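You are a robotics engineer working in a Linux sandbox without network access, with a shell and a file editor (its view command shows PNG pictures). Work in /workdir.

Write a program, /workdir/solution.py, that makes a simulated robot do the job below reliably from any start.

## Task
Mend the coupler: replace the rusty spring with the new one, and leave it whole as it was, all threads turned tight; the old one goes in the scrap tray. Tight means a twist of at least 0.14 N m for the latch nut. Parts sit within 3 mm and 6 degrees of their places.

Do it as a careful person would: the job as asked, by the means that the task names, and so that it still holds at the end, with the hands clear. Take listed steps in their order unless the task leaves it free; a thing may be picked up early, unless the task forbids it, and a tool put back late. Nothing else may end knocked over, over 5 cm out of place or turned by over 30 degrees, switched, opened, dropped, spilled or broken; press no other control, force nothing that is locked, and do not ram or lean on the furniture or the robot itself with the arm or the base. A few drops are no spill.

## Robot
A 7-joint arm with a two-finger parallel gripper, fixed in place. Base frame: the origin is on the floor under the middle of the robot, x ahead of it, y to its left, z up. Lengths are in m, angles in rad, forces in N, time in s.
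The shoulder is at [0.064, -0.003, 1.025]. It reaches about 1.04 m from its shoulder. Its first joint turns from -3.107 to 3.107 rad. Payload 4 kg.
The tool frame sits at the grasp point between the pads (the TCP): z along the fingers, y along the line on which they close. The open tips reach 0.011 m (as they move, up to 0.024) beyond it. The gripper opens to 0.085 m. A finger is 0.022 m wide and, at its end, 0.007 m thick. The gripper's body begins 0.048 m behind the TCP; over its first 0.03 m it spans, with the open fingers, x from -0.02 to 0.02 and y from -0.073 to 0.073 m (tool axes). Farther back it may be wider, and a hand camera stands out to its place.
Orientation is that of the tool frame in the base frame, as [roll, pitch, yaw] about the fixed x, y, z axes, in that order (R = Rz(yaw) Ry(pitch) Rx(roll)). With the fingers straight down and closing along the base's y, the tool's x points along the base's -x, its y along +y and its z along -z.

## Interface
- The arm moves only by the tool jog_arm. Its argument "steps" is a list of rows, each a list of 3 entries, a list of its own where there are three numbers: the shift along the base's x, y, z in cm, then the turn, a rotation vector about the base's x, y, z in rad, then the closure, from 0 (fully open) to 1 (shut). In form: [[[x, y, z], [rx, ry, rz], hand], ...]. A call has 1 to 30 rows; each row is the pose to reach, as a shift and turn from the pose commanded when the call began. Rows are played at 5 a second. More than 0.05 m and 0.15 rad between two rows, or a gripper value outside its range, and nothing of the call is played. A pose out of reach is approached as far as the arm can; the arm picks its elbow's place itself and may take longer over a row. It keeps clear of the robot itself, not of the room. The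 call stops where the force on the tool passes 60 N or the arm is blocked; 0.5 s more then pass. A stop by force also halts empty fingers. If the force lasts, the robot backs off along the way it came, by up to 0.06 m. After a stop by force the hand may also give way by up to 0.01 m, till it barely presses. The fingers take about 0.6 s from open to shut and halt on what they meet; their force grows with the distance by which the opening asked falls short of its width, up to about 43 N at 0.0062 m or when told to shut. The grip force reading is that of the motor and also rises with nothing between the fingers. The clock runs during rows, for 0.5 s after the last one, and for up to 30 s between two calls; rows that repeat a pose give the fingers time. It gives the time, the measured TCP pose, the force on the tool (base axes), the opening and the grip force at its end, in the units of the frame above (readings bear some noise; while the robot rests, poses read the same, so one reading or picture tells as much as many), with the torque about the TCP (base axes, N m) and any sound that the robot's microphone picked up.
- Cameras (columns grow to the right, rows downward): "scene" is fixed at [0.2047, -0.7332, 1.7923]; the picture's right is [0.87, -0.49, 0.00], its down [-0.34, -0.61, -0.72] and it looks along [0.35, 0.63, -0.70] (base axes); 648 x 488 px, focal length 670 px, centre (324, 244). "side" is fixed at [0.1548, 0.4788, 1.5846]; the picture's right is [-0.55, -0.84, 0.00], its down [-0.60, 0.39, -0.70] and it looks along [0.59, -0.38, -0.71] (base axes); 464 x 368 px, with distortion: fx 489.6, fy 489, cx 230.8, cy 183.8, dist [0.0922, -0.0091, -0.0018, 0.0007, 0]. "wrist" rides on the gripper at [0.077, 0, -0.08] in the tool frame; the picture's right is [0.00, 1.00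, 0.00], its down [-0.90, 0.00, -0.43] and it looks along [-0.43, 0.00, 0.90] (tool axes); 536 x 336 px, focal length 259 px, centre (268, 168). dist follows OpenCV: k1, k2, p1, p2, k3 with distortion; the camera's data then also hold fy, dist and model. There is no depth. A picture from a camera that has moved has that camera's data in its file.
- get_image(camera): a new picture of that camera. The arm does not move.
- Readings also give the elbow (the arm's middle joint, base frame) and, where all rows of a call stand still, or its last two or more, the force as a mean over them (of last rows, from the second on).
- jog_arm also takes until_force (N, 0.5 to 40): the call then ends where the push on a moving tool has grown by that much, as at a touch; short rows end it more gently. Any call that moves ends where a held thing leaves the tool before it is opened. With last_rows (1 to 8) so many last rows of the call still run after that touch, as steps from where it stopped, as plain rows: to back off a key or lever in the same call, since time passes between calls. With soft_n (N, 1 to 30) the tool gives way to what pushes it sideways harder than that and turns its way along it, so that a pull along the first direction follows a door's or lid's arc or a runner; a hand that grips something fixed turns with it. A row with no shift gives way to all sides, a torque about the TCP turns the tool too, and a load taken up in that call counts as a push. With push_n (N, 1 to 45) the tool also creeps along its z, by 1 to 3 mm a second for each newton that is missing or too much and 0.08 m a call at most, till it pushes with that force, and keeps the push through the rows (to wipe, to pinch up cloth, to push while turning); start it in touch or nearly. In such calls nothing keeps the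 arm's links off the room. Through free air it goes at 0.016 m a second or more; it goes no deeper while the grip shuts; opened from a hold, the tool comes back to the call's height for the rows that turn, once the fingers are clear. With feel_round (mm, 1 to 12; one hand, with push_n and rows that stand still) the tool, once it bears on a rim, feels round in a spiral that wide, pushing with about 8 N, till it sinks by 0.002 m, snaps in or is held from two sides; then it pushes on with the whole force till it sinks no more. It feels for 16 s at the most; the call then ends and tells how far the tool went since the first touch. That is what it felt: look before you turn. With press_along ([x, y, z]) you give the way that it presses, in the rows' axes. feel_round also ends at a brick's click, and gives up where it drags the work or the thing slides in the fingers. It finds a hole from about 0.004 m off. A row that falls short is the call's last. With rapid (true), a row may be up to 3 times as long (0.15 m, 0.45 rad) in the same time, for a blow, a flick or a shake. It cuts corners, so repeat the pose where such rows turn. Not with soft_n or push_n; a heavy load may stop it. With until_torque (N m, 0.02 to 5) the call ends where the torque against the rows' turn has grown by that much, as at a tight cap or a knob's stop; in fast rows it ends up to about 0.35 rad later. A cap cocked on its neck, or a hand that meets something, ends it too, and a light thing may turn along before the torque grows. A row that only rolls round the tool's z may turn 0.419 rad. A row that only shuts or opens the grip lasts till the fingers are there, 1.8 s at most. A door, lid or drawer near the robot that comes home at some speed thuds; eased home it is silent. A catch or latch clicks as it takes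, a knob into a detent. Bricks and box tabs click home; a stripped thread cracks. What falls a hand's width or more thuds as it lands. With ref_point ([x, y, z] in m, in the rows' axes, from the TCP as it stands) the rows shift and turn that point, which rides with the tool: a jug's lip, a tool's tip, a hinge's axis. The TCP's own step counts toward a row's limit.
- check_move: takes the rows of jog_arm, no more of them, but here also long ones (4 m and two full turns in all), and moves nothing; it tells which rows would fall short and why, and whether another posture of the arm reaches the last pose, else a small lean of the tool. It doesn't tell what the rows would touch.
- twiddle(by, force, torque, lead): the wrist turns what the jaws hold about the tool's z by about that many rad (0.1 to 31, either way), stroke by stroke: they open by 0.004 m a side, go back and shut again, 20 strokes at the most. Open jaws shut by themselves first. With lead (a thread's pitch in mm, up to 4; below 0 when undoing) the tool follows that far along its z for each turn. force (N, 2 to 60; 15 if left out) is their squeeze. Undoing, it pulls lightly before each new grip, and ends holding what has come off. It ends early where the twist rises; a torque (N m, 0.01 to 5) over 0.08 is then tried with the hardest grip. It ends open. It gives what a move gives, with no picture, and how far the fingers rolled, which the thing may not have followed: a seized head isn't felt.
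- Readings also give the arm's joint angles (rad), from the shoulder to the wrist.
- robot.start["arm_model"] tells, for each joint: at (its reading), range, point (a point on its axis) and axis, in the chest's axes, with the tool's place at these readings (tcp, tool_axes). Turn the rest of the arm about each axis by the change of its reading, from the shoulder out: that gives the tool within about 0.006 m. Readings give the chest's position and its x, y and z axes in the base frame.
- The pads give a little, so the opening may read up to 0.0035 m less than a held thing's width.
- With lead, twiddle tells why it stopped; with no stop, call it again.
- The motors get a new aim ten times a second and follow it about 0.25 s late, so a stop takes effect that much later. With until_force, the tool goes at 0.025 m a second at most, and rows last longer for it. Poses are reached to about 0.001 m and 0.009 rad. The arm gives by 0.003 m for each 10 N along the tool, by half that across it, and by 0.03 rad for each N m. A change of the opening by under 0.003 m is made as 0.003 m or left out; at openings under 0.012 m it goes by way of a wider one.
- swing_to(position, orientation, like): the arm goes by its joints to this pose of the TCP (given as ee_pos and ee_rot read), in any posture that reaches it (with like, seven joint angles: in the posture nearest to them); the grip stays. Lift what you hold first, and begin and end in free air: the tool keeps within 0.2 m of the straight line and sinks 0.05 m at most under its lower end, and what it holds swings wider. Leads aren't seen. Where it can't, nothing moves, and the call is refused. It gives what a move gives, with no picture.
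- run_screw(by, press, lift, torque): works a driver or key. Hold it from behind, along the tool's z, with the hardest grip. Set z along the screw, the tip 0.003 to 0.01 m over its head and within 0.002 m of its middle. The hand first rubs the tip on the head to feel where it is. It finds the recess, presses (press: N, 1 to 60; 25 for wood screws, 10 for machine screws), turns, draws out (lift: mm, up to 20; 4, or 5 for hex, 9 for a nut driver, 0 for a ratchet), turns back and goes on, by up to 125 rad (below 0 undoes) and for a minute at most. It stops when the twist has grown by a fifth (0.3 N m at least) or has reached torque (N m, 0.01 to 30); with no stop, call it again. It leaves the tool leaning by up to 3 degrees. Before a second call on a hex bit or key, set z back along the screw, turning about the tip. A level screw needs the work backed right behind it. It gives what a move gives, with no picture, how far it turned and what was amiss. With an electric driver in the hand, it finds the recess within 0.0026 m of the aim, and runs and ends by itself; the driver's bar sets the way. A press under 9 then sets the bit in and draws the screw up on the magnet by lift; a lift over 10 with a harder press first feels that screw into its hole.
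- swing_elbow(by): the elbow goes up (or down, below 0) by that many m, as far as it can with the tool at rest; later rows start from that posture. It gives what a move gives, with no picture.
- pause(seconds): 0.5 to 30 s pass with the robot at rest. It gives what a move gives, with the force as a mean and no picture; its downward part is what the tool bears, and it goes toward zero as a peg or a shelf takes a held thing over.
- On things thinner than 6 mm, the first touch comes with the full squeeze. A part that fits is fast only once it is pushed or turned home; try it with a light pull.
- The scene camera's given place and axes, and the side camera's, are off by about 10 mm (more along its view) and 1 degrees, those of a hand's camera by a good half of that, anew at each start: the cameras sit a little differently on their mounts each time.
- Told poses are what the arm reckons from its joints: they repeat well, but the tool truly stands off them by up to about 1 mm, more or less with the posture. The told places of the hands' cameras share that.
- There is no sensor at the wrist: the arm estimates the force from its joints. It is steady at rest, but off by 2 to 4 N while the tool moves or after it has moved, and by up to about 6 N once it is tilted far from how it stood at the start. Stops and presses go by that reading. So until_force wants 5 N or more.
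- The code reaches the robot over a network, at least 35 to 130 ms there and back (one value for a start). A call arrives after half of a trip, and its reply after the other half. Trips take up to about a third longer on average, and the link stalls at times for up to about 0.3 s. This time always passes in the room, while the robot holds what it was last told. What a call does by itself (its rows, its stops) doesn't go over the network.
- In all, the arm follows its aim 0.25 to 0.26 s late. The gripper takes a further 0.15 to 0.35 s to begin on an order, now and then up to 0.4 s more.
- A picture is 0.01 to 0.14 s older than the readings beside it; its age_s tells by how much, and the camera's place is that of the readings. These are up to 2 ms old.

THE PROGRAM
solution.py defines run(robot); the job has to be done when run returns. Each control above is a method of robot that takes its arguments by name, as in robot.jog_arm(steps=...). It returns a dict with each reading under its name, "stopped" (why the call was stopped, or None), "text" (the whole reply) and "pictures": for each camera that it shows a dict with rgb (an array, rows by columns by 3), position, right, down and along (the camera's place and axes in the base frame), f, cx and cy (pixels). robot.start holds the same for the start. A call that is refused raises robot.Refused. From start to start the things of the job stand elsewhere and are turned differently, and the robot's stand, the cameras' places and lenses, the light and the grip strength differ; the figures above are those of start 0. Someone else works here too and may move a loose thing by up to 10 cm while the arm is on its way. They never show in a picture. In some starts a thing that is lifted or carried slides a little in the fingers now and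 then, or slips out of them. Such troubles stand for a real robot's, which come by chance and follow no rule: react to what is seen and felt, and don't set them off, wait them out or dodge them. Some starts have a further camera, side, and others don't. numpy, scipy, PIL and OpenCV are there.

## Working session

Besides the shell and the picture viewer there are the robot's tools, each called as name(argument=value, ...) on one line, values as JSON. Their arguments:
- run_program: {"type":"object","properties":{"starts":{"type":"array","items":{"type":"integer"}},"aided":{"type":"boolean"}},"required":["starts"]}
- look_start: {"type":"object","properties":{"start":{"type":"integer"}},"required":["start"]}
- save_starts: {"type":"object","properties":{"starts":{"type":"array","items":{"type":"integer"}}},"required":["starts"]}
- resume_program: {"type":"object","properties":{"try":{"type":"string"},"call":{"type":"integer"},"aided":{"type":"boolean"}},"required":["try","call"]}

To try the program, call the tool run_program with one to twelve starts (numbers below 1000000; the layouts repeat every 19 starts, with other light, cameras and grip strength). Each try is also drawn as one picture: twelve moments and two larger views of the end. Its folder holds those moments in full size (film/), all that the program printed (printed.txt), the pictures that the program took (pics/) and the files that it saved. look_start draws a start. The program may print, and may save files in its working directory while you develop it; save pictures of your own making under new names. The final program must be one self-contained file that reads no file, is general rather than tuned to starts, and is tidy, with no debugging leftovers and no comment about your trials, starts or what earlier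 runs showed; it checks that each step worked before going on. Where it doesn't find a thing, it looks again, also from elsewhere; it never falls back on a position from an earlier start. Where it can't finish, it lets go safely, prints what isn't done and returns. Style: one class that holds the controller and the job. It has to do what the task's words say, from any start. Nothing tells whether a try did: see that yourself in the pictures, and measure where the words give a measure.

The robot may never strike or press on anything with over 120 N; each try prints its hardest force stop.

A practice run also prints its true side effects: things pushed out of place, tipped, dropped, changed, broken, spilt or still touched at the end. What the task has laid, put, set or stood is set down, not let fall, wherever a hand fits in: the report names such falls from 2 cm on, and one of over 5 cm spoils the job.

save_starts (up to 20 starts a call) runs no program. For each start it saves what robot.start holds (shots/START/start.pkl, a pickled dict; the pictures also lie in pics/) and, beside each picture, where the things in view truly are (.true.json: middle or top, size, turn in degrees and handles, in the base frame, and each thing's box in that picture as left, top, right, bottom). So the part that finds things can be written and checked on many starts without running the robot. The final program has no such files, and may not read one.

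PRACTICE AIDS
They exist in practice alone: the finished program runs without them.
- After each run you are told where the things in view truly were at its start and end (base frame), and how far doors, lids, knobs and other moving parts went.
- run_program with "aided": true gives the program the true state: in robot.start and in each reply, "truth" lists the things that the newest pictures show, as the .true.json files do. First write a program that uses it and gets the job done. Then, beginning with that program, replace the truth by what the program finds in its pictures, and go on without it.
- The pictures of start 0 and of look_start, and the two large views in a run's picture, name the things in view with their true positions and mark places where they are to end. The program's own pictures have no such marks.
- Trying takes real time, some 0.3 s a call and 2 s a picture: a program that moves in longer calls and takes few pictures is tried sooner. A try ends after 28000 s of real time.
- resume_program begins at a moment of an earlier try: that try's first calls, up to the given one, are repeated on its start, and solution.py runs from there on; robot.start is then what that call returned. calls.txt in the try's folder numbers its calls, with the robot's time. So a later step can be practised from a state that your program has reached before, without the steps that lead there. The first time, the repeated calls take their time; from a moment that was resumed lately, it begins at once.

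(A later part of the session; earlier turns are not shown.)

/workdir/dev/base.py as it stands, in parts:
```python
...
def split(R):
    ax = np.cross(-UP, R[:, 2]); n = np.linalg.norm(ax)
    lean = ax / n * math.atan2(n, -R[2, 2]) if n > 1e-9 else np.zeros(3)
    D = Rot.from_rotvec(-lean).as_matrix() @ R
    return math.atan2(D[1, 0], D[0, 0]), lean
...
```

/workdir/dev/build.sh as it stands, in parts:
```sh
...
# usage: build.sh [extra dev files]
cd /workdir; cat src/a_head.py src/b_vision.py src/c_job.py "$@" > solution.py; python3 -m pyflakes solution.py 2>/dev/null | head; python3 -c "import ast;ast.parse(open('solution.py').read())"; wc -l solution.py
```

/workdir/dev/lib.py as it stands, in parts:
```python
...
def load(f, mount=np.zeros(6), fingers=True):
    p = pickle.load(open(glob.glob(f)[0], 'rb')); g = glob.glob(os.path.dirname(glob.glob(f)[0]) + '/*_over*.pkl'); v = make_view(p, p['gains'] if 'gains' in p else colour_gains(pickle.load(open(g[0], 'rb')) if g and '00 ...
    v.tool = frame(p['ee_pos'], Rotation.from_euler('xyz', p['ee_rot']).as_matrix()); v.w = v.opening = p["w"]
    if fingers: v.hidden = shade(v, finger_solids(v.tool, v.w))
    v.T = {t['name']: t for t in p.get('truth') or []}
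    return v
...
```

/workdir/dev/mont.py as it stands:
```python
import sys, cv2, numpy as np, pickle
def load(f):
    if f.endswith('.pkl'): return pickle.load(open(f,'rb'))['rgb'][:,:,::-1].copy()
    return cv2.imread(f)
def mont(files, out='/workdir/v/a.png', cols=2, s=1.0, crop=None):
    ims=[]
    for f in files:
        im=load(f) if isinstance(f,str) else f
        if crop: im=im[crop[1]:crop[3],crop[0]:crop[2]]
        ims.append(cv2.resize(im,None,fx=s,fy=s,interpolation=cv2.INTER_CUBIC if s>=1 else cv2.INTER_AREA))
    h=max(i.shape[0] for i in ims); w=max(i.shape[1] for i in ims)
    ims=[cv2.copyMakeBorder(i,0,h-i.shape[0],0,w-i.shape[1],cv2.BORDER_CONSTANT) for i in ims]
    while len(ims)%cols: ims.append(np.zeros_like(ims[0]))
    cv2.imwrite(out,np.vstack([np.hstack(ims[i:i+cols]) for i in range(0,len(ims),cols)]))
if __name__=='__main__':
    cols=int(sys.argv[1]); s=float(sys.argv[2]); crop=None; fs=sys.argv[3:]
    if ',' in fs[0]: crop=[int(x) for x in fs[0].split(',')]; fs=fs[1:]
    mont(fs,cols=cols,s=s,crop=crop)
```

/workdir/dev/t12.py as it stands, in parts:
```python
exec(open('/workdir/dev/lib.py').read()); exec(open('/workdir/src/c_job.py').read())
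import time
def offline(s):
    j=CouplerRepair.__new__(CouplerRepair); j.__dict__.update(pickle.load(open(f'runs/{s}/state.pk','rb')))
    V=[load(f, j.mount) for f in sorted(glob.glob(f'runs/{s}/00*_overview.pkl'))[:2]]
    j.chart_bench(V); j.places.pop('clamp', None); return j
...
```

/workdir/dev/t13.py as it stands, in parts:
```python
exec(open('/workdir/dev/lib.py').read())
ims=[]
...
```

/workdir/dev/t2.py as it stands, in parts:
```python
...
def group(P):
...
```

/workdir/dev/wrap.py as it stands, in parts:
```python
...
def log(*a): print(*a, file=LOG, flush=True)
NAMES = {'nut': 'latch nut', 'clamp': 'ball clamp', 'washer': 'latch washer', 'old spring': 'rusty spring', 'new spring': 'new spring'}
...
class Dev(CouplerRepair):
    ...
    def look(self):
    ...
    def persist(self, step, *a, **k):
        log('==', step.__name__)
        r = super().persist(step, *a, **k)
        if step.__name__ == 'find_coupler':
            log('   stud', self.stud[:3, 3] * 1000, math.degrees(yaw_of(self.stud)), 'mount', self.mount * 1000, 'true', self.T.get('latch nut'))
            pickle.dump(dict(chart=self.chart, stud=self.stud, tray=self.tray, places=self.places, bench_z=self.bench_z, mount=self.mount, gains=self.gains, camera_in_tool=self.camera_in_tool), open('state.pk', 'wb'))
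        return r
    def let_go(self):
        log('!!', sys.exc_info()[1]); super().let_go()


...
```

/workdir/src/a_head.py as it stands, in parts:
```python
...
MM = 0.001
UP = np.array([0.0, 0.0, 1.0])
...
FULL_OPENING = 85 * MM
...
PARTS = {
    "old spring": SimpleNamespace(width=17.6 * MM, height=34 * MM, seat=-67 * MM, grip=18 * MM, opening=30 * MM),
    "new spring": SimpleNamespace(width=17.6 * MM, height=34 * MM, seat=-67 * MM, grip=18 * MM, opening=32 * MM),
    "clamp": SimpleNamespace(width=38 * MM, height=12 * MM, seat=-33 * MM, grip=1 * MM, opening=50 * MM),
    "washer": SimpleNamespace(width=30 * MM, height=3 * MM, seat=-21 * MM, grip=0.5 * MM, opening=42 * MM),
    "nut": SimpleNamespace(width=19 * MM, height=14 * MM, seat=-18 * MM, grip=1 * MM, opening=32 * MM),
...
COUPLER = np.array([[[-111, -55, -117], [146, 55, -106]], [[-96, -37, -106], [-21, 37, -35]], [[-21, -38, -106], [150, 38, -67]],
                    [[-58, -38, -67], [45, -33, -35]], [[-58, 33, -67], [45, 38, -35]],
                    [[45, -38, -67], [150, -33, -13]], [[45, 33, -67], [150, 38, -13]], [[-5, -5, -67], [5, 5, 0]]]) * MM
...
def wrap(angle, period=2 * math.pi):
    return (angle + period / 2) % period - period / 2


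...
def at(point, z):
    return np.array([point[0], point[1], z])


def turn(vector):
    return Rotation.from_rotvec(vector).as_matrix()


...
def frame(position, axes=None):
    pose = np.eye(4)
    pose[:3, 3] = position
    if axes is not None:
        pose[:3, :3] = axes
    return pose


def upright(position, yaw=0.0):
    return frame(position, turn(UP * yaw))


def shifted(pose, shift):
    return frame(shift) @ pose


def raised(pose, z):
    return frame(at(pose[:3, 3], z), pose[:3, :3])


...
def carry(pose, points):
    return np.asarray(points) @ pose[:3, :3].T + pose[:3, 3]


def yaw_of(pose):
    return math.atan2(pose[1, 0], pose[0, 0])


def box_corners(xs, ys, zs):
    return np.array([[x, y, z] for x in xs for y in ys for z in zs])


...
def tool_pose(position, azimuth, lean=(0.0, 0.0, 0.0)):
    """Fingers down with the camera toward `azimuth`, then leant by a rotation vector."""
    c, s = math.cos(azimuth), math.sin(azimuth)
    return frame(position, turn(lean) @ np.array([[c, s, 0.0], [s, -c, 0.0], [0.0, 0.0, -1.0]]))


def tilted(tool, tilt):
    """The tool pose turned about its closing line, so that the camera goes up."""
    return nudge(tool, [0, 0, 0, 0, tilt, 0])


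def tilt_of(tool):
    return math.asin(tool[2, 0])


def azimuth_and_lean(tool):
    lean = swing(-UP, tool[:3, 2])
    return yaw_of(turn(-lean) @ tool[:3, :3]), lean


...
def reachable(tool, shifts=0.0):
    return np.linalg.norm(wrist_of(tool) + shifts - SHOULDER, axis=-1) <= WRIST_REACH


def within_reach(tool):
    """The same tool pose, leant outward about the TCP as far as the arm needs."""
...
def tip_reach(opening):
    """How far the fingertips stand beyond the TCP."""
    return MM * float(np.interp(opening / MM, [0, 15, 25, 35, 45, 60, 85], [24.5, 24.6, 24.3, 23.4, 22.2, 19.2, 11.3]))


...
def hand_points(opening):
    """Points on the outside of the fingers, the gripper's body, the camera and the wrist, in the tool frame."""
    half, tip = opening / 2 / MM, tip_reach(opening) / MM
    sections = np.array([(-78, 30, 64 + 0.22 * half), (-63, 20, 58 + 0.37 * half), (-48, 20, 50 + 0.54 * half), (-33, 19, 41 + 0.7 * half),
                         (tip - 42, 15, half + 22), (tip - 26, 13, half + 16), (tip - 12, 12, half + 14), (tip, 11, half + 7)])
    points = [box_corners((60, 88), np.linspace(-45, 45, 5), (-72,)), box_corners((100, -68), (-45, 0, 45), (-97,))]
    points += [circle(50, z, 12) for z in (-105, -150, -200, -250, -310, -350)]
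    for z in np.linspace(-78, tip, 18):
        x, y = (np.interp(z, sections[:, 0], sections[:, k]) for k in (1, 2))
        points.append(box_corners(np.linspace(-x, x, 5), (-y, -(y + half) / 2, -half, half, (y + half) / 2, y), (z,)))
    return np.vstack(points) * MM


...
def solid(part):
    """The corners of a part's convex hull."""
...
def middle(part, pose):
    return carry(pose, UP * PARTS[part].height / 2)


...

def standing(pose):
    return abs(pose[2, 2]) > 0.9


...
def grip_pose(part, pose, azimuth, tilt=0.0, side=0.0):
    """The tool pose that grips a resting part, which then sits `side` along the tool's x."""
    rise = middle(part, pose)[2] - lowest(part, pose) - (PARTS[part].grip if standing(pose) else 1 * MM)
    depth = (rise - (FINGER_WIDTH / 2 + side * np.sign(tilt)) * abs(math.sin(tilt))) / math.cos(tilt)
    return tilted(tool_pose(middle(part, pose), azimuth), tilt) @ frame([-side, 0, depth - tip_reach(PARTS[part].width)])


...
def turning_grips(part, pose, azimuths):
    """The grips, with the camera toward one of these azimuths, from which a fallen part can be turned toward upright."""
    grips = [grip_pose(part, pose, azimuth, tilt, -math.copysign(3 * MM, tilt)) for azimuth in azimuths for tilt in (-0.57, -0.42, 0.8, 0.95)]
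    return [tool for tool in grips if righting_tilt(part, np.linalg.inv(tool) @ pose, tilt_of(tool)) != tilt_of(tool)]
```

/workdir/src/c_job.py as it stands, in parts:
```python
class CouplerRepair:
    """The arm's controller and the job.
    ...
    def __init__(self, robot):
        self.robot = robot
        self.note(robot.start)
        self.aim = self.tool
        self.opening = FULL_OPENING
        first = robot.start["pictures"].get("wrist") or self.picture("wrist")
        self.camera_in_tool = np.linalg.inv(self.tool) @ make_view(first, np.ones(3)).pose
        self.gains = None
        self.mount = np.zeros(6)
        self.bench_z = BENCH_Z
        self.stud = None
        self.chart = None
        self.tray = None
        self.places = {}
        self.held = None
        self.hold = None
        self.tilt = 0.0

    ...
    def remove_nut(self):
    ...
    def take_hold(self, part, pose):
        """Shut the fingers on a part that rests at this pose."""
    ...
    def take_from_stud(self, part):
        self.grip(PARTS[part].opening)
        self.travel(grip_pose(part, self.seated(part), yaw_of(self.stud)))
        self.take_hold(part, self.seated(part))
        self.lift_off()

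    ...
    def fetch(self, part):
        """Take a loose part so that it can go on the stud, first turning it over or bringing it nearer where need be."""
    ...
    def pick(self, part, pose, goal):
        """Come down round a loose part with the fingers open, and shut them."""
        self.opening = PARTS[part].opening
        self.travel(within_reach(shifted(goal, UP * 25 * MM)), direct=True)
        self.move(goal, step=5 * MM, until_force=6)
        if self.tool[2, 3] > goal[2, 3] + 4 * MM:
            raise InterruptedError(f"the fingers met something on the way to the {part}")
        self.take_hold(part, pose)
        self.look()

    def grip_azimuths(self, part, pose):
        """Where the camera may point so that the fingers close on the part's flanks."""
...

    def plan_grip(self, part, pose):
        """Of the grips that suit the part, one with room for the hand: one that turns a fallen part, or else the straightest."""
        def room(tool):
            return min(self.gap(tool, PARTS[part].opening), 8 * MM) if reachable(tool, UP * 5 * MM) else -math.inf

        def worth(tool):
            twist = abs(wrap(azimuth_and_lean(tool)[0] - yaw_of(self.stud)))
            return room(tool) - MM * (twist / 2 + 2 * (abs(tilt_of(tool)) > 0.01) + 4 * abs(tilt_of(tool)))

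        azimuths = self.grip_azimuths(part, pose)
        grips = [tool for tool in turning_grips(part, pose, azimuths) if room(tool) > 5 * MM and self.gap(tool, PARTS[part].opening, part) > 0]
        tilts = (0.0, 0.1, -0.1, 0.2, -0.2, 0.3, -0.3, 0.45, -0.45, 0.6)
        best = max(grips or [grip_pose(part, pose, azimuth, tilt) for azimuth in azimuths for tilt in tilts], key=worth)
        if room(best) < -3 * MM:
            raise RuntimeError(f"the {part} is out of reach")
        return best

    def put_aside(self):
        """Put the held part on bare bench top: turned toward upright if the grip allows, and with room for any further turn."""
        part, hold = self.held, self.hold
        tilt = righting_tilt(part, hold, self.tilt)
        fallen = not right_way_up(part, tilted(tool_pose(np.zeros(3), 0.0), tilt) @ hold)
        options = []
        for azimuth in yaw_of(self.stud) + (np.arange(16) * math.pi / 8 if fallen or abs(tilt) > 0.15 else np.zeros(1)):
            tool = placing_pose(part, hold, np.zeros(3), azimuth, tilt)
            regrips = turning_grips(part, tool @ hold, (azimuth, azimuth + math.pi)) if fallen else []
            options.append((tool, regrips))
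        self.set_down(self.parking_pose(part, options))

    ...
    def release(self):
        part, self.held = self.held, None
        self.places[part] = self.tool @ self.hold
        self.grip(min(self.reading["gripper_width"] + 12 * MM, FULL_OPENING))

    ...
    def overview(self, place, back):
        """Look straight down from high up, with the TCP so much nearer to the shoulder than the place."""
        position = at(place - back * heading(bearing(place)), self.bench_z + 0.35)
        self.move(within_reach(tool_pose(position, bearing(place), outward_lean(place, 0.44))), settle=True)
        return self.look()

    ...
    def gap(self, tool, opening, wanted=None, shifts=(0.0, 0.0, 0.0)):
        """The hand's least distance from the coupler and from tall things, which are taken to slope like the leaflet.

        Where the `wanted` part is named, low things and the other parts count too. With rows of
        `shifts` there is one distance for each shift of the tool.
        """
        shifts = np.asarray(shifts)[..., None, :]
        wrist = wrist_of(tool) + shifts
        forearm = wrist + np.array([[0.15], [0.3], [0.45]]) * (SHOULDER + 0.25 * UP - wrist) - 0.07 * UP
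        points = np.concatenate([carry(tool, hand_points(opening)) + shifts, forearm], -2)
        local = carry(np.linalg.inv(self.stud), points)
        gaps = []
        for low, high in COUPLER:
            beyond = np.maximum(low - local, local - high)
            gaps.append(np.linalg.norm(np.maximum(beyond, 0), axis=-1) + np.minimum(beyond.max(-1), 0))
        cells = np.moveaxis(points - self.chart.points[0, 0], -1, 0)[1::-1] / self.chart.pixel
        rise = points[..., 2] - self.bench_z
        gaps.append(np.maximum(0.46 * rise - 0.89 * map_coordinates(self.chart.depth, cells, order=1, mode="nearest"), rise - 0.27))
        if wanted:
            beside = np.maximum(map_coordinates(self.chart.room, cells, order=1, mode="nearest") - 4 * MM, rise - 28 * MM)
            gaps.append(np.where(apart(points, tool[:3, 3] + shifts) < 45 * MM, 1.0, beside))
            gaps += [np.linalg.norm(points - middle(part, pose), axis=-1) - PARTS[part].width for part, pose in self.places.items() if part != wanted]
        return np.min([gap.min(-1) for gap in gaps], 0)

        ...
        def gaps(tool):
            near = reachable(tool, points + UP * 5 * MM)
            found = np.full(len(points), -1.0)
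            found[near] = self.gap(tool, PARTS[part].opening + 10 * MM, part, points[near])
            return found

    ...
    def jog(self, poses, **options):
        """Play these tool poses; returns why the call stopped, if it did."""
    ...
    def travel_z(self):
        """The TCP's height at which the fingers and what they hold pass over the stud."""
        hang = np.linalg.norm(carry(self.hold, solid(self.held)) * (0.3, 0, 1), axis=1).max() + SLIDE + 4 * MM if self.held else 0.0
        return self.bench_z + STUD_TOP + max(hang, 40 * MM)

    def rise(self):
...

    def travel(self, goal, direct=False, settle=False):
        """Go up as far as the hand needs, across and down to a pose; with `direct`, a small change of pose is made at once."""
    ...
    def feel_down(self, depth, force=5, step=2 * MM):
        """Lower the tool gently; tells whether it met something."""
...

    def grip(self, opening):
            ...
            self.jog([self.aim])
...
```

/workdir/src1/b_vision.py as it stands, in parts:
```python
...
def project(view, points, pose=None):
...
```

View /workdir/v/a.png

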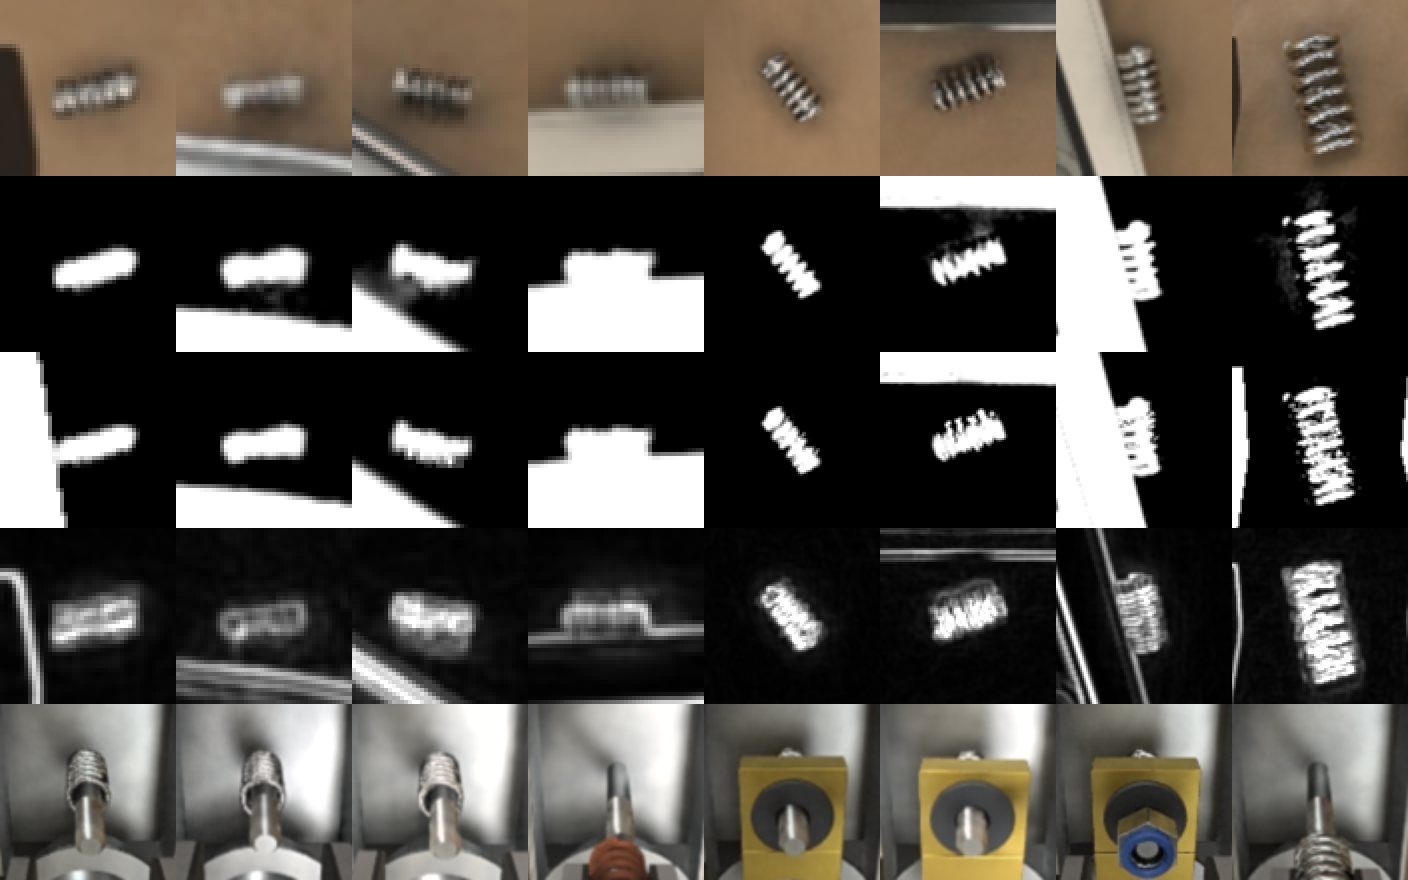

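```bash
cd /workdir && python3 - <<'EOF'
a = open('src/a_head.py').read()
a = a.replace('''def standing(pose):''', '''def opening_for(part, pose, tool):
    """The opening at which the fingers just pass a resting part."""
    across = carry(np.linalg.inv(tool) @ pose, solid(part))[:, 1]
    return round(2 * np.abs(across).max() + 11 * MM, 3)


def standing(pose):''')
open('src/a_head.py', 'w').write(a)
c = open('src/c_job.py').read()
def swap(start, end, new):
    global c
    i = c.index(start); k = c.index(end, i)
    c = c[:i] + new + c[k:]
c = c.replace('''        self.places = {}
''', '''        self.stack = ["old spring", "clamp", "washer", "nut"]
        self.places = {}
''')
swap('    def plan_grip', '    def put_aside', '''    def plan_grip(self, part, pose):
        """A grip with room for the hand: one that turns a fallen part, or else one on its flanks, or else any that gets it out."""
        def room(tool):
            return min(self.gap(tool, opening_for(part, pose, tool)), 8 * MM) if reachable(tool, UP * 5 * MM) else -math.inf

        def worth(tool):
            twist = abs(wrap(azimuth_and_lean(tool)[0] - yaw_of(self.stud)))
            side = abs((middle(part, pose) - tool[:3, 3]) @ tool[:3, 0])
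            return room(tool) - 0.4 * side - MM * (twist / 2 + 2 * (abs(tilt_of(tool)) > 0.01) + 4 * abs(tilt_of(tool)))

        flanks = self.grip_azimuths(part, pose)
        tilts = (0.0, 0.1, -0.1, 0.2, -0.2, 0.3, -0.3, 0.45, -0.45, 0.6, 0.8)
        turning = [tool for tool in turning_grips(part, pose, flanks) if self.gap(tool, PARTS[part].opening, part) > 0]
        straight = (grip_pose(part, pose, azimuth, tilt) for azimuth in flanks for tilt in tilts)
        cramped = (grip_pose(part, pose, azimuth, tilt, side * MM) for azimuth in yaw_of(self.stud) + np.arange(16) * math.pi / 8
                   for tilt in tilts for side in (0, 4, -4, 7, -7))
        for grips, needed in ((turning, 5 * MM), (straight, 3 * MM), (cramped, -2 * MM)):
            best = max(grips, key=worth, default=None)
            if best is not None and room(best) > needed:
                return best
        raise RuntimeError(f"the hand has no room to take the {part}")

''')
c = c.replace('''        self.opening = PARTS[part].opening
        self.travel(within_reach(shifted(goal, UP * 25 * MM)), direct=True)''', '''        self.opening = opening_for(part, pose, goal)
        self.travel(within_reach(shifted(goal, UP * 25 * MM)), direct=True)''')
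c = c.replace('''        gaps = []
        for low, high in COUPLER:
            beyond = np.maximum(low - local, local - high)
            gaps.append(np.linalg.norm(np.maximum(beyond, 0), axis=-1) + np.minimum(beyond.max(-1), 0))
''', '''        gaps = []
        stacked = [solid(part) + UP * PARTS[part].seat for part in self.stack]
        for low, high in [*COUPLER, *((corners.min(0), corners.max(0)) for corners in stacked)]:
            if np.any(local[..., 2] < high[2] + (20 * MM if high[2] > -50 * MM else 0)):
                beyond = np.maximum(low - local, local - high)
                gaps.append(np.linalg.norm(np.maximum(beyond, 0), axis=-1) + np.minimum(beyond.max(-1), 0))
''')
open('src/c_job.py', 'w').write(c)
EOF
cat > dev/x3.py <<'EOF'
def true_pose(j, part):
    t = j.T[NAMES[part]]; c = np.array(t['centre']); S = PARTS[part]
    R = turn(UP * math.radians(t['yaw']))
    if 45 < t['tilt'] < 135: R = R @ turn([0, math.pi / 2, 0])
    return frame(c - R @ ((-9.5 * MM if part == 'clamp' else 0), 0, S.height / 2), R)
def shots(j, part):
    j.grip(FULL_OPENING)
    for x in (0.07, -0.02, -0.10):
        j.travel(within_reach(tool_pose(carry(j.stud, [x, 0, 0.04]), yaw_of(j.stud))), settle=True); j.look()
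    t = j.T[NAMES[part]]; log('   TRUTH', part, carry(np.linalg.inv(j.stud), t['centre']) * 1000, t)
    if abs(carry(np.linalg.inv(j.stud), t['centre'])[1]) > 0.04: j.overview(j.stud[:3, 3], 0.05); j.travel(within_reach(tool_pose(at(j.T[NAMES[part]]['centre'], j.travel_z()), yaw_of(j.stud))), settle=True); j.look()
def drop(j, x, y, tilt, z=0.04):
    part = j.held
    j.travel(within_reach(tilted(tool_pose(carry(j.stud, [x * MM, y * MM, z]), yaw_of(j.stud)), tilt)), settle=True); log('DROP', part, x, y, tilt); j.release(); j.jog([j.aim] * 6); shots(j, part)
def regain(j, part):
    pose = true_pose(j, part); loc = carry(np.linalg.inv(j.stud), middle(part, pose)) * 1000
    if loc[0] < -28 and loc[0] > -90 and abs(loc[1]) < 28 and loc[2] > -75:
        log('CUP'); j.grip(0.027 if part == 'nut' else 0.026); g = tool_pose(at(middle(part, pose), j.stud[2, 3] - 0.005), yaw_of(j.stud) + (0 if part == 'nut' else 0))
        j.travel(g); j.feel_down(0.04, 6); log('   tips at', (j.tool[2, 3] - tip_reach(j.opening) - j.stud[2, 3]) * 1000); j.take_hold(part, pose); j.rise(); return
    fl = j.grip_azimuths; tg = globals()['turning_grips']
    if part == 'nut' or not standing(pose): j.grip_azimuths = lambda *a: []
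    try: g = j.plan_grip(part, pose)
    finally: del j.grip_azimuths
    log('PLAN az %.0f tilt %.2f side %.0f room %.1f' % (math.degrees(wrap(azimuth_and_lean(g)[0] - yaw_of(j.stud))), tilt_of(g), (middle(part, pose) - g[:3, 3]) @ g[:3, 0] * 1000, j.gap(g, opening_for(part, pose, g)) * 1000))
    j.grip(0.05); j.travel(within_reach(raised(g, middle(part, pose)[2] + 0.05)), direct=True); j.look()
    j.pick(part, pose, g); j.rise()
@guarded
def run(robot):
    j = Dev(robot); j.persist(j.find_coupler)
    j.grip_azimuths = j.grip_azimuths; del j.grip_azimuths
    _pg = j.plan_grip
    def plan(part, pose):
        j.__dict__.setdefault('grip_azimuths', lambda *a: CouplerRepair.grip_azimuths(j, *a)); return _pg(part, pose)
    j.plan_grip = plan
    rng = np.random.default_rng(int(abs(j.stud[0, 3]) * 1e4)); U = rng.uniform
    side = -1 if map_coordinates(j.chart.depth, ((carry(j.stud, [0, .2, 0]) - j.chart.points[0, 0])[1::-1] / j.chart.pixel)[:, None])[0] > 0 else 1
    def attempt(f):
        try: f()
        except (InterruptedError, RuntimeError) as e: log('FAILED', e); j.let_go()
    def nut():
        pa = j.put_aside; j.put_aside = lambda: None; j.remove_nut(); j.put_aside = pa; j.stack.pop()
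        for x, y, t in ((U(55, 75), U(-8, 8), U(.3, .6)), (U(70, 110), U(-10, 10), U(.8, 1.)), (U(0, 60), side * 85, U(.8, 1.)), (U(60, 100), U(-10, 10), U(-.6, -.3)), (U(0, 60), side * 85, U(.2, .6)), (-56, 0, 0.2)):
            drop(j, x, y, t); regain(j, 'nut')
        j.tilt = 0; j.hold = np.linalg.inv(j.tool) @ upright(j.tool[:3, 3] - UP * 0.026); j.put_aside()
    def clamp():
        j.take_from_stud('clamp'); j.stack[1:] = []
        drop(j, U(50, 90), 0 if rng.random() < .5 else side * 95, U(0, .25)); shots(j, 'washer')
    def washer():
        regain(j, 'washer'); drop(j, U(30, 60), U(-5, 5), 0.2); regain(j, 'washer'); drop(j, U(-60, -20), side * 90, 0.1)
    def clamp2():
        regain(j, 'clamp'); j.put_aside()
    def old():
        j.take_from_stud('old spring'); j.stack[:] = []; drop(j, U(25, 50), U(-8, 8), U(0, .3), 0.056); regain(j, 'old spring'); drop(j, U(60, 120), side * 95, 0.2)
    def new():
        j.fetch('new spring'); drop(j, U(25, 70), U(-8, 8), U(0, .3), 0.056); regain(j, 'new spring'); drop(j, -56, 0, 0.1, 0.056); regain(j, 'new spring')
    for f in (nut, clamp, washer, clamp2, old, new): log('=====', f.__name__); attempt(f)
EOF
dev/build.sh dev/wrap.py dev/x3.py; python3 - <<'EOF'
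exec(open('/workdir/dev/t12.py').read().split("if __name__")[0])
j=offline('009_start42'); j.stack=['old spring','clamp','washer']
for part,x,y,z,R in (('nut',60,0,-67,None),('nut',100,22,-67,None),('nut',30,20,-67,None),('nut',15,-21,-67,None),('washer',90,15,-67,None),('new spring',70,23,-58,turn([0,math.pi/2,0])),('new spring',70,0,-58,turn([0,0,.8])@turn([0,math.pi/2,0])),('clamp',90,5,-67,None),('nut',60,66,-117,None),('nut',60,-66,-117,None),('nut',-30,48,-106,None)):
    pose=j.stud@frame(np.array([x,y,z])*MM,R); t0=time.time()
    try: g=j.plan_grip(part,pose); print(part,x,y,'az %.0f tilt %.2f side %.0f room %.1f' % (math.degrees(wrap(azimuth_and_lean(g)[0] - yaw_of(j.stud))), tilt_of(g), (middle(part, pose) - g[:3, 3]) @ g[:3, 0] * 1000, j.gap(g, opening_for(part, pose, g)) * 1000), '%.1fs'%(time.time()-t0))
    except RuntimeError as e: print(part,x,y,e)
EOF
```

```text
1323 solution.py
nut 60 0 az 67 tilt -0.10 side 0 room 2.9 0.8s
nut 100 22 az 90 tilt 0.30 side 7 room 7.2 0.8s
nut 30 20 the hand has no room to take the nut
nut 15 -21 the hand has no room to take the nut
washer 90 15 az 90 tilt 0.20 side -0 room 7.7 0.2s
new spring 70 23 az 0 tilt 0.00 side 0 room -0.5 0.6s
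new spring 70 0 az 90 tilt 0.10 side -0 room 8.6 0.6s
clamp 90 5 az 90 tilt 0.00 side 0 room 10.1 0.6s
nut 60 66 az 90 tilt 0.00 side -7 room 5.0 0.9s
nut 60 -66 az -90 tilt 0.00 side -7 room 5.0 0.8s
nut -30 48 az -90 tilt 0.45 side 7 room 7.7 0.8s
```

```bash
cd /workdir && python3 - <<'EOF'
a = open('src/a_head.py').read()
a = a.replace('''        points.append(box_corners(np.linspace(-x, x, 5), (-y, -(y + half) / 2, -half, half, (y + half) / 2, y), (z,)))
''', '''        ys = np.linspace(half - 5, y, 4 if z > -20 else 7)
        points.append(box_corners(np.linspace(-x, x, 5), [*ys, *-ys], (z,)))
''').replace('''"""Points on the outside of the fingers, the gripper's body, the camera and the wrist, in the tool frame."""''', '''"""Points on the fingers and their way as they shut, the gripper's body, the camera and the wrist, in the tool frame."""''')
open('src/a_head.py', 'w').write(a)
c = open('src/c_job.py').read()
c = c.replace('(cramped, -2 * MM)', '(cramped, 0.0)')
open('src/c_job.py', 'w').write(c)
x = open('dev/x3.py').read()
x = x.replace('''    def nut():
        pa = j.put_aside; j.put_aside = lambda: None; j.remove_nut(); j.put_aside = pa; j.stack.pop()
        for x, y, t in ((U(55, 75), U(-8, 8), U(.3, .6)), (U(70, 110), U(-10, 10), U(.8, 1.)), (U(0, 60), side * 85, U(.8, 1.)), (U(60, 100), U(-10, 10), U(-.6, -.3)), (U(0, 60), side * 85, U(.2, .6)), (-56, 0, 0.2)):
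            drop(j, x, y, t); regain(j, 'nut')
''', '''    spots = [(U(0, 60), side * 85, U(.8, 1.)), (U(70, 110), U(-10, 10), U(.8, 1.)), (U(55, 75), U(-8, 8), U(.3, .6)), (U(0, 60), side * 85, U(.2, .6)), (U(30, 60), U(-10, 10), U(-.6, -.3)), (-56, 0, 0.2)]
    def nut():
        if 'nut' in j.stack: pa = j.put_aside; j.put_aside = lambda: None; j.remove_nut(); j.put_aside = pa; j.stack.pop()
        elif 'done' in spots: return
        else: shots(j, 'nut'); regain(j, 'nut')
        while spots:
            drop(j, *spots.pop(0)); regain(j, 'nut')
        spots.append('done')
''').replace('(nut, clamp, washer, clamp2, old, new)', '(nut, clamp, washer, clamp2, old, nut, new)')
open('dev/x3.py', 'w').write(x)
EOF
dev/build.sh dev/wrap.py dev/x3.py; cat > dev/t14.py <<'EOF'
exec(open('/workdir/dev/t12.py').read().split("if __name__")[0])
j=offline('009_start42'); j.stack=[]
for y in (0,8,15,22):
    row=''
    for x in range(-10,150,12):
        pose=j.stud@frame(np.array([x,y,-67])*MM)
        if math.hypot(x,y)<15: row+='   s   '; continue
        try: g=j.plan_grip('nut',pose); row+='%4.0f/%-2.0f'%(math.degrees(wrap(azimuth_and_lean(g)[0] - yaw_of(j.stud))),tilt_of(g)*10)
        except RuntimeError as e: row+='   -   '
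    print(y,row)
EOF
python3 dev/t14.py
```

```text
1328 solution.py
0    s      s      s      0/0    -      -     90/0   90/0   90/0   90/0   90/0   90/0   90/0   90/0 
8    s      s      -      -      -      -     90/0   90/0   90/0   90/0   90/0   90/0   90/0   90/0 
15    -      -      -      -      -      -     90/0   90/2   90/2   90/2   90/2   90/2   90/2   90/2 
22    -      -      -      -      -      -      -     90/3   90/3   90/3   90/3   90/3   90/3   90/3 
```

run_program(starts=[0,59,60,65], aided=true)

```text
start 0: the program ran to its end; ended at 495 s after 206 calls; force stops 0; side effects: cp rusty was dropped, not set down; picture: runs/012_start0/film.png
truly, at the start (base frame, m): ball coupler middle [0.675, 0.103, 0.798], turned -103.0 degrees; new spring middle [0.754, 0.336, 0.761], turned -93.0 degrees; ball clamp middle [0.682, 0.131, 0.83], turned -103.0 degrees; latch washer middle [0.68, 0.122, 0.837], turned -103.0 degrees; latch nut middle [0.68, 0.122, 0.846], turned -103.0 degrees; rusty spring middle [0.68, 0.122, 0.807], turned -103.0 degrees; scrap top [0.696, -0.165, 0.744], turned -88.0 degrees
truly, at the end (base frame, m): ball coupler middle [0.675, 0.103, 0.798], turned -103.0 degrees; new spring middle [0.795, 0.401, 0.753], turned -32.0 degrees; ball clamp middle [0.542, 0.204, 0.746], turned -12.0 degrees; latch washer middle [0.555, 0.202, 0.753], turned 5.0 degrees; latch nut middle [0.655, 0.11, 0.758], turned -151.0 degrees; rusty spring middle [0.564, 0.016, 0.749], turned 177.0 degrees; scrap top [0.696, -0.165, 0.744], turned -88.0 degrees; leg eye middle [0.42, -0.03, 0.752], turned -95.0 degrees; scrap tray middle [0.696, -0.165, 0.754], turned -88.0 degrees

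start 59: the program ran to its end; ended at 351 s after 102 calls; force stops 0; side effects: none; picture: runs/012_start59/film.png
truly, at the start (base frame, m): ball coupler middle [0.644, 0.268, 0.798], turned 82.0 degrees; new spring middle [0.595, 0.006, 0.761], turned 98.0 degrees; ball clamp middle [0.64, 0.238, 0.83], turned 82.0 degrees; latch washer middle [0.642, 0.248, 0.837], turned 82.0 degrees; latch nut middle [0.642, 0.248, 0.846], turned 82.0 degrees; rusty spring middle [0.642, 0.248, 0.807], turned 82.0 degrees; scrap top [0.659, 0.529, 0.744], turned 80.0 degrees; coupler leaflet middle [0.386, 0.254, 0.873], turned 90.0 degrees; latch parts tray middle [0.642, -0.008, 0.746], turned 98.0 degrees
truly, at the end (base frame, m): ball coupler middle [0.644, 0.268, 0.798], turned 82.0 degrees; new spring middle [0.595, 0.006, 0.761], turned 98.0 degrees; ball clamp middle [0.748, 0.299, 0.746], turned 80.0 degrees; latch washer middle [0.751, 0.312, 0.753], turned 78.0 degrees; latch nut middle [0.637, 0.283, 0.8], turned -33.0 degrees; rusty spring middle [0.642, 0.248, 0.807], turned 82.0 degrees; scrap top [0.659, 0.529, 0.744], turned 80.0 degrees; leg eye middle [0.93, 0.38, 0.752], turned 85.0 degrees; scrap tray middle [0.659, 0.529, 0.754], turned 80.0 degrees; latch parts tray middle [0.642, -0.008, 0.746], turned 98.0 degrees; coupler leaflet middle [0.386, 0.254, 0.873], turned 90.0 degrees; brown bullet plug middle [0.623, 0.649, 0.746], turned -90.0 degrees; brown bullet plug middle [0.623, 0.681, 0.746], turned -90.0 degrees; green bullet plug middle [0.623, 0.704, 0.746], turned -90.0 degrees; brown test lead middle [0.496, 0.665, 0.742]; green bullet plug middle [0.623, 0.736, 0.746], turned -90.0 degrees
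      ~~~~~~~~~~~~~~~~~~^^^^^^^^^^^^^^^^^^^^^^^
           ~~~~~~~~~~~~^^
Refused: -0.011764705882352677 is not a number from 0 to 1

start 60: the program ran to its end; ended at 370 s after 123 calls; force stops 0; side effects: none; picture: runs/012_start60/film.png
truly, at the start (base frame, m): ball coupler middle [0.451, 0.527, 0.798], turned 140.0 degrees; new spring middle [0.598, 0.324, 0.761], turned 140.0 degrees; ball clamp middle [0.474, 0.508, 0.83], turned 140.0 degrees; latch washer middle [0.466, 0.514, 0.837], turned 140.0 degrees; latch nut middle [0.466, 0.514, 0.846], turned 140.0 degrees; rusty spring middle [0.466, 0.514, 0.807], turned 140.0 degrees; scrap top [0.258, 0.724, 0.744], turned 134.0 degrees; coupler leaflet middle [0.306, 0.353, 0.873], turned 134.0 degrees; blue test lead middle [0.633, 0.139, 0.742]
truly, at the end (base frame, m): ball coupler middle [0.451, 0.527, 0.798], turned 140.0 degrees; new spring middle [0.386, 0.575, 0.799], turned 61.0 degrees; ball clamp middle [0.427, 0.546, 0.796], turned 139.0 degrees; latch washer middle [0.42, 0.554, 0.803], turned 141.0 degrees; latch nut middle [0.409, 0.594, 0.758], turned 103.0 degrees; rusty spring middle [0.384, 0.547, 0.803], turned 35.0 degrees; scrap top [0.258, 0.724, 0.744], turned 134.0 degrees; coupler leaflet middle [0.306, 0.353, 0.873], turned 134.0 degrees; scrap tray middle [0.258, 0.724, 0.754], turned 134.0 degrees; leg eye middle [0.566, 0.821, 0.752], turned 130.0 degrees; brown bullet plug middle [0.158, 0.793, 0.746], turned -45.0 degrees; latch parts tray middle [0.642, 0.346, 0.746], turned 140.0 degrees; brown bullet plug middle [0.135, 0.816, 0.746], turned -45.0 degrees; brown test lead middle [0.057, 0.715, 0.742]; green bullet plug middle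 [0.119, 0.832, 0.746], turned -45.0 degrees; green bullet plug middle [0.097, 0.855, 0.746], turned -45.0 degrees

start 65: the program ran to its end; ended at 435 s after 155 calls; force stops 0; side effects: none; picture: runs/012_start65/film.png
truly, at the start (base frame, m): ball coupler middle [0.708, -0.048, 0.798], turned 95.0 degrees; new spring middle [0.645, -0.276, 0.761], turned 90.0 degrees; ball clamp middle [0.711, -0.077, 0.83], turned 95.0 degrees; latch washer middle [0.71, -0.068, 0.837], turned 95.0 degrees; latch nut middle [0.71, -0.068, 0.846], turned 95.0 degrees; rusty spring middle [0.71, -0.068, 0.807], turned 95.0 degrees; scrap top [0.664, 0.227, 0.744], turned 77.0 degrees; coupler leaflet middle [0.455, -0.035, 0.873], turned 90.0 degrees
truly, at the end (base frame, m): ball coupler middle [0.708, -0.048, 0.798], turned 95.0 degrees; new spring middle [0.645, -0.276, 0.761], turned 90.0 degrees; ball clamp middle [0.702, 0.013, 0.796], turned 92.0 degrees; latch washer middle [0.703, 0.024, 0.803], turned 88.0 degrees; latch nut middle [0.707, -0.031, 0.8], turned -165.0 degrees; rusty spring middle [0.71, -0.068, 0.807], turned 95.0 degrees; scrap top [0.664, 0.227, 0.744], turned 77.0 degrees; scrap tray middle [0.664, 0.227, 0.754], turned 77.0 degrees; coupler leaflet middle [0.455, -0.035, 0.873], turned 90.0 degrees; leg eye middle [0.98, 0.08, 0.752], turned 85.0 degrees; latch parts tray middle [0.69, -0.297, 0.746], turned 90.0 degrees; brown bullet plug middle [0.673, 0.349, 0.746], turned -90.0 degrees; brown bullet plug middle [0.673, 0.381, 0.746], turned -90.0 degrees; brown test lead middle [0.546, 0.365, 0.742]; green bullet plug middle [0.673, 0.404, 0.746], turned -90.0 degrees; green bullet plug middle [0.673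, 0.436, 0.746], turned -90.0 degrees
        ~~~~~~~~~~~~~~~~~~^^^^^^^^^^^^^^^^^^^^^^^
           ~~~~~~~~~~~~^^
Refused: -0.0235294117647058 is not a number from 0 to 1
```

```bash
cd /workdir; for s in 0 59 60 65; do echo "#### $s"; grep -E "DROP|TRUTH|PLAN|FAILED|=====|CUP|tips at|take_hold" runs/012_start$s/log.txt | sed -E "s/\{'name.*'yaw'/yaw/; s/'foot_top_z'.*//; s/^.*take_hold.*( w [0-9.]+).*/ held\1/; s/([0-9]\.[0-9]{1})[0-9]+/\1/g; s/ +/ /g" | tr '\n' ';' | sed 's/=====/\n=/g'; echo; done
```

```text
#### 0

= nut; held w 18.9;DROP nut 44.1 -85 0.9; TRUTH nut [ 67.9 -84.5 -109.2] yaw: 56.0, 'tilt': 0, ;PLAN az -90 tilt 0.0 side 0 room 16.5; held w 21.8;DROP nut 103.6 -0.3 0.9; TRUTH nut [ 96.6 12.2 -59.2] yaw: 109.0, 'tilt': 180, ;PLAN az 90 tilt 0.1 side -0 room 8.7; held w 22.1;DROP nut 69.1 -4.7 0.5; TRUTH nut [110.6 -2.9 -56.2] yaw: -19.0, 'tilt': 90, ;PLAN az 90 tilt 0.0 side 0 room 11.9; held w 14.1;DROP nut 19.0 -85 0.4; TRUTH nut [ 17.4 -21.7 -98.2] yaw: -151.0, 'tilt': 0, ;FAILED the hand has no room to take the nut;
= clamp; held w 38.1;DROP clamp 87.5 -95 0.1; TRUTH clamp [ 83.1 -96.2 -110.2] yaw: -104.0, 'tilt': 0, ; TRUTH washer [ 96.2 -95. -103.2] yaw: -86.0, 'tilt': 0, ;
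= washer;PLAN az -75 tilt 0.0 side 0 room 15.5; held w 0.0; held w 40.6;FAILED the fingers missed the washer;
= clamp2;PLAN az -90 tilt 0.0 side 0 room 18.5; held w 51.8;
= old; held w 17.3;DROP old spring 38.0 5.9 0.0; TRUTH old spring [ 38.4 6.1 -49.2] yaw: -103.0, 'tilt': 0, ;PLAN az 67 tilt -0.1 side 0 room 3.7; held w 17.3;DROP old spring 88.4 -95 0.2; TRUTH old spring [ 130.4 -87.6 -107.2] yaw: 177.0, 'tilt': 90, ;
= nut; TRUTH nut [ 17.4 -21.7 -98.2] yaw: -151.0, 'tilt': 0, ;FAILED the hand has no room to take the nut;
= new;FAILED the new spring was not found;
#### 59

= nut; held w 18.7;DROP nut 3.2 -85 0.8; TRUTH nut [ 37.7 -92. -105.8] yaw: -86.0, 'tilt': 90, ;PLAN az -90 tilt 0.1 side 0 room 8.4; held w 13.9;DROP nut 79.2 -3.7 0.9; TRUTH nut [ 33.2 8.3 -55.8] yaw: -33.0, 'tilt': 90, ;FAILED the hand has no room to take the nut;
= clamp; held w 37.9;DROP clamp 71.5 -95 0.0; TRUTH clamp [ 64. -99.5 -109.8] yaw: 80.0, 'tilt': 0, ; TRUTH washer [ 72. -99.4 -102.8] yaw: 79.0, 'tilt': 0, ;
= washer;PLAN az 90 tilt -0.2 side -0 room 11.6; held w 0.0; held w 40.8;FAILED the fingers missed the washer;
= clamp2;PLAN az 90 tilt -0.2 side 0 room 10.2; for f in (nut, clamp, washer, clamp2, old, nut, new): log('
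=', f.__name__); attempt(f);
#### 60

= nut; held w 18.9;DROP nut 59.3 -85 0.8; TRUTH nut [ 94.7 -24.8 -98.9] yaw: 103.0, 'tilt': 0, ;FAILED the hand has no room to take the nut;
= clamp; held w 38.1;DROP clamp 55.2 0 0.1; TRUTH clamp [ 48.9 0.9 -60.9] yaw: 140.0, 'tilt': 0, ; TRUTH washer [ 60.9 0.4 -53.9] yaw: 141.0, 'tilt': 0, ;
= washer;PLAN az 90 tilt 0.0 side 0 room 2.8; held w 0.0; held w 41.3;FAILED the fingers missed the washer;
= clamp2;FAILED the hand has no room to take the clamp;
= old; held w 17.1;DROP old spring 49.7 0.4 0.0; TRUTH old spring [ 84.1 27.3 -53.9] yaw: 35.0, 'tilt': 106, ;PLAN az 0 tilt 0.0 side 0 room 8.2;FAILED the fingers met something on the way to the old spring;
= nut; TRUTH nut [ 94.7 -24.8 -98.9] yaw: 103.0, 'tilt': 0, ;FAILED the hand has no room to take the nut;
= new; held w 17.1;DROP new spring 59.5 -6.1 0.1; TRUTH new spring [101.7 2.9 -57.9] yaw: 61.0, 'tilt': 90, ;PLAN az 90 tilt 0.0 side 0 room 12.0;FAILED the fingers met something on the way to the new spring;
#### 65

= nut; held w 18.9;DROP nut 49.6 -85 0.9; TRUTH nut [ 140.4 -75.3 -109.2] yaw: 2.0, 'tilt': 0, ;PLAN az 90 tilt 0.0 side 0 room 7.3; held w 21.8;DROP nut 91.8 5.7 0.9; TRUTH nut [100.9 21.6 -56.2] yaw: 16.0, 'tilt': 90, ;PLAN az 90 tilt 0.2 side 7 room 6.3; held w 14.1;DROP nut 73.4 7.0 0.5; TRUTH nut [ 153.8 63.1 -109.2] yaw: 9.0, 'tilt': 0, ;PLAN az 45 tilt -0.2 side -0 room 7.5; held w 21.5;DROP nut 46.3 -85 0.3; TRUTH nut [ 192.2 -147.2 -109.2] yaw: 27.0, 'tilt': 0, ;PLAN az -67 tilt 0.3 side 0 room 17.2; held w 21.8;DROP nut 36.1 -5.5 -0.3; TRUTH nut [ 45.2 -5.5 -56.2] yaw: -67.0, 'tilt': 90, ;FAILED the hand has no room to take the nut;
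= clamp; held w 38.1;DROP clamp 88.0 0 0.1; TRUTH clamp [ 80.9 0.3 -60.2] yaw: 92.0, 'tilt': 0, ; TRUTH washer [ 90.8 -1.6 -53.2] yaw: 89.0, 'tilt': 0, ;
= washer;PLAN az 90 tilt 0.0 side 0 room 16.6; held w 0.0; held w 40.7;FAILED the fingers missed the washer;
= clamp2;PLAN az 90 tilt 0.0 side 0 room 12.8; for f in (nut, clamp, washer, clamp2, old, nut, new): log('
=', f.__name__); attempt(f);
```

```bash
cd /workdir && cat > dev/t15.py <<'EOF'
exec(open('/workdir/dev/lib.py').read())
import re
ims=[]; cases=[]
for s in (0,59,60,65):
    L=open(f'runs/012_start{s}/log.txt').read().split('\n')
    for i,l in enumerate(L):
        if 'TRUTH' in l:
            part=re.search(r'TRUTH (.*?) \[',l).group(1); pics=[x.split()[1] for x in L[:i] if x.strip().startswith('pic')][-3:]
            nxt=[x.split()[1] for x in L[i:i+9] if x.strip().startswith('pic') and ('overview' in x or 'shots' in x)][:2]
            t=eval(l[l.index('{'):]); cases.append((s,part,t,pics,nxt))
pickle.dump(cases,open('dev/cases.pkl','wb'))
for s,part,t,pics,nxt in cases:
    if part=='clamp': continue
    vs=[load(f'runs/012_start{s}/{p}.pkl') for p in pics]; v=min(vs,key=lambda v: abs(project(v,t['centre'])[1]-120))
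    c=project(v,t['centre']); im=cv2.resize(cv2.getRectSubPix(v.rgb[...,::-1].copy(),(120,120),(float(c[0]),float(c[1]))),(240,240),interpolation=cv2.INTER_CUBIC)
    im=np.clip(im,0,255).astype(np.uint8); cv2.putText(im,f"{s} {part} {t['tilt']}",(3,14),0,.5,(0,0,255)); ims.append(im)
mont(ims,cols=7)
EOF
python3 dev/t15.py; grep -A9 "===== washer" runs/012_start65/log.txt | cut -c1-130;  grep -B5 "FAILED the fingers met" runs/012_start60/log.txt | grep pick | cut -c1-170
```

```text
===== washer
PLAN az 90 tilt 0.00 side 0 room 16.6
 418.5 grip<regain [ 718.  -167.2  896.3] az 95 lean 0 F [-0.3, 1.3, 0.2] w 50.3 q -0.4 0.3 1.5 1.8  
 422.4 regain<washer [703.5  23.3 853.6] az -175 lean 0 F [0.8, 0.8, -0.6] w 50.3 q -0.6 0.6 1.3 2.9  
      pic 041_regain
 424.0 pick<regain [703.6  23.5 850.8] az -175 lean 0 F [2.2, 0.7, -1.1] w 41.1 q -0.6 0.6 1.3 2.9  
 425.7 pick<regain [703.   22.9 825.9] az -175 lean 0 F [-0.4, -0.2, 1.0] w 41.1 q -0.6 0.6 1.3 2.9  
 427.1 grip<take_hold [703.6  23.  828.8] az -175 lean 0 F [0.3, 0.7, 3.7] w 0.0 q -0.6 0.6 1.3 2.9  
 429.0 grip<take_hold [703.5  23.1 828.7] az -175 lean 0 F [-0.2, 1.0, 0.4] w 40.7 q -0.6 0.6 1.3 2.9  
FAILED the fingers missed the washer
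 327.3 pick<regain [384.1 547.2 844.9] az 140 lean 0 F [0.4, 0.4, -0.9] w 47.3 q -0.4 0.3 1.2 1.2  
 329.3 pick<regain [384.2 547.6 826.5] az 140 lean 0 F [-1.0, -0.6, 0.6] w 47.3 q -0.4 0.3 1.2 1.2  stopped in row 6: the force on the tool changed by
 366.3 pick<regain [386.2 577.  840.8] az -130 lean 0 F [-0.1, -2.0, -0.2] w 35.3 q -0.6 0.6 1.3 2.7  
 367.9 pick<regain [386.6 577.7 828.9] az -130 lean 0 F [-0.6, 0.0, -0.4] w 35.3 q -0.6 0.6 1.3 2.7  stopped in row 5: the force on the tool changed by
```

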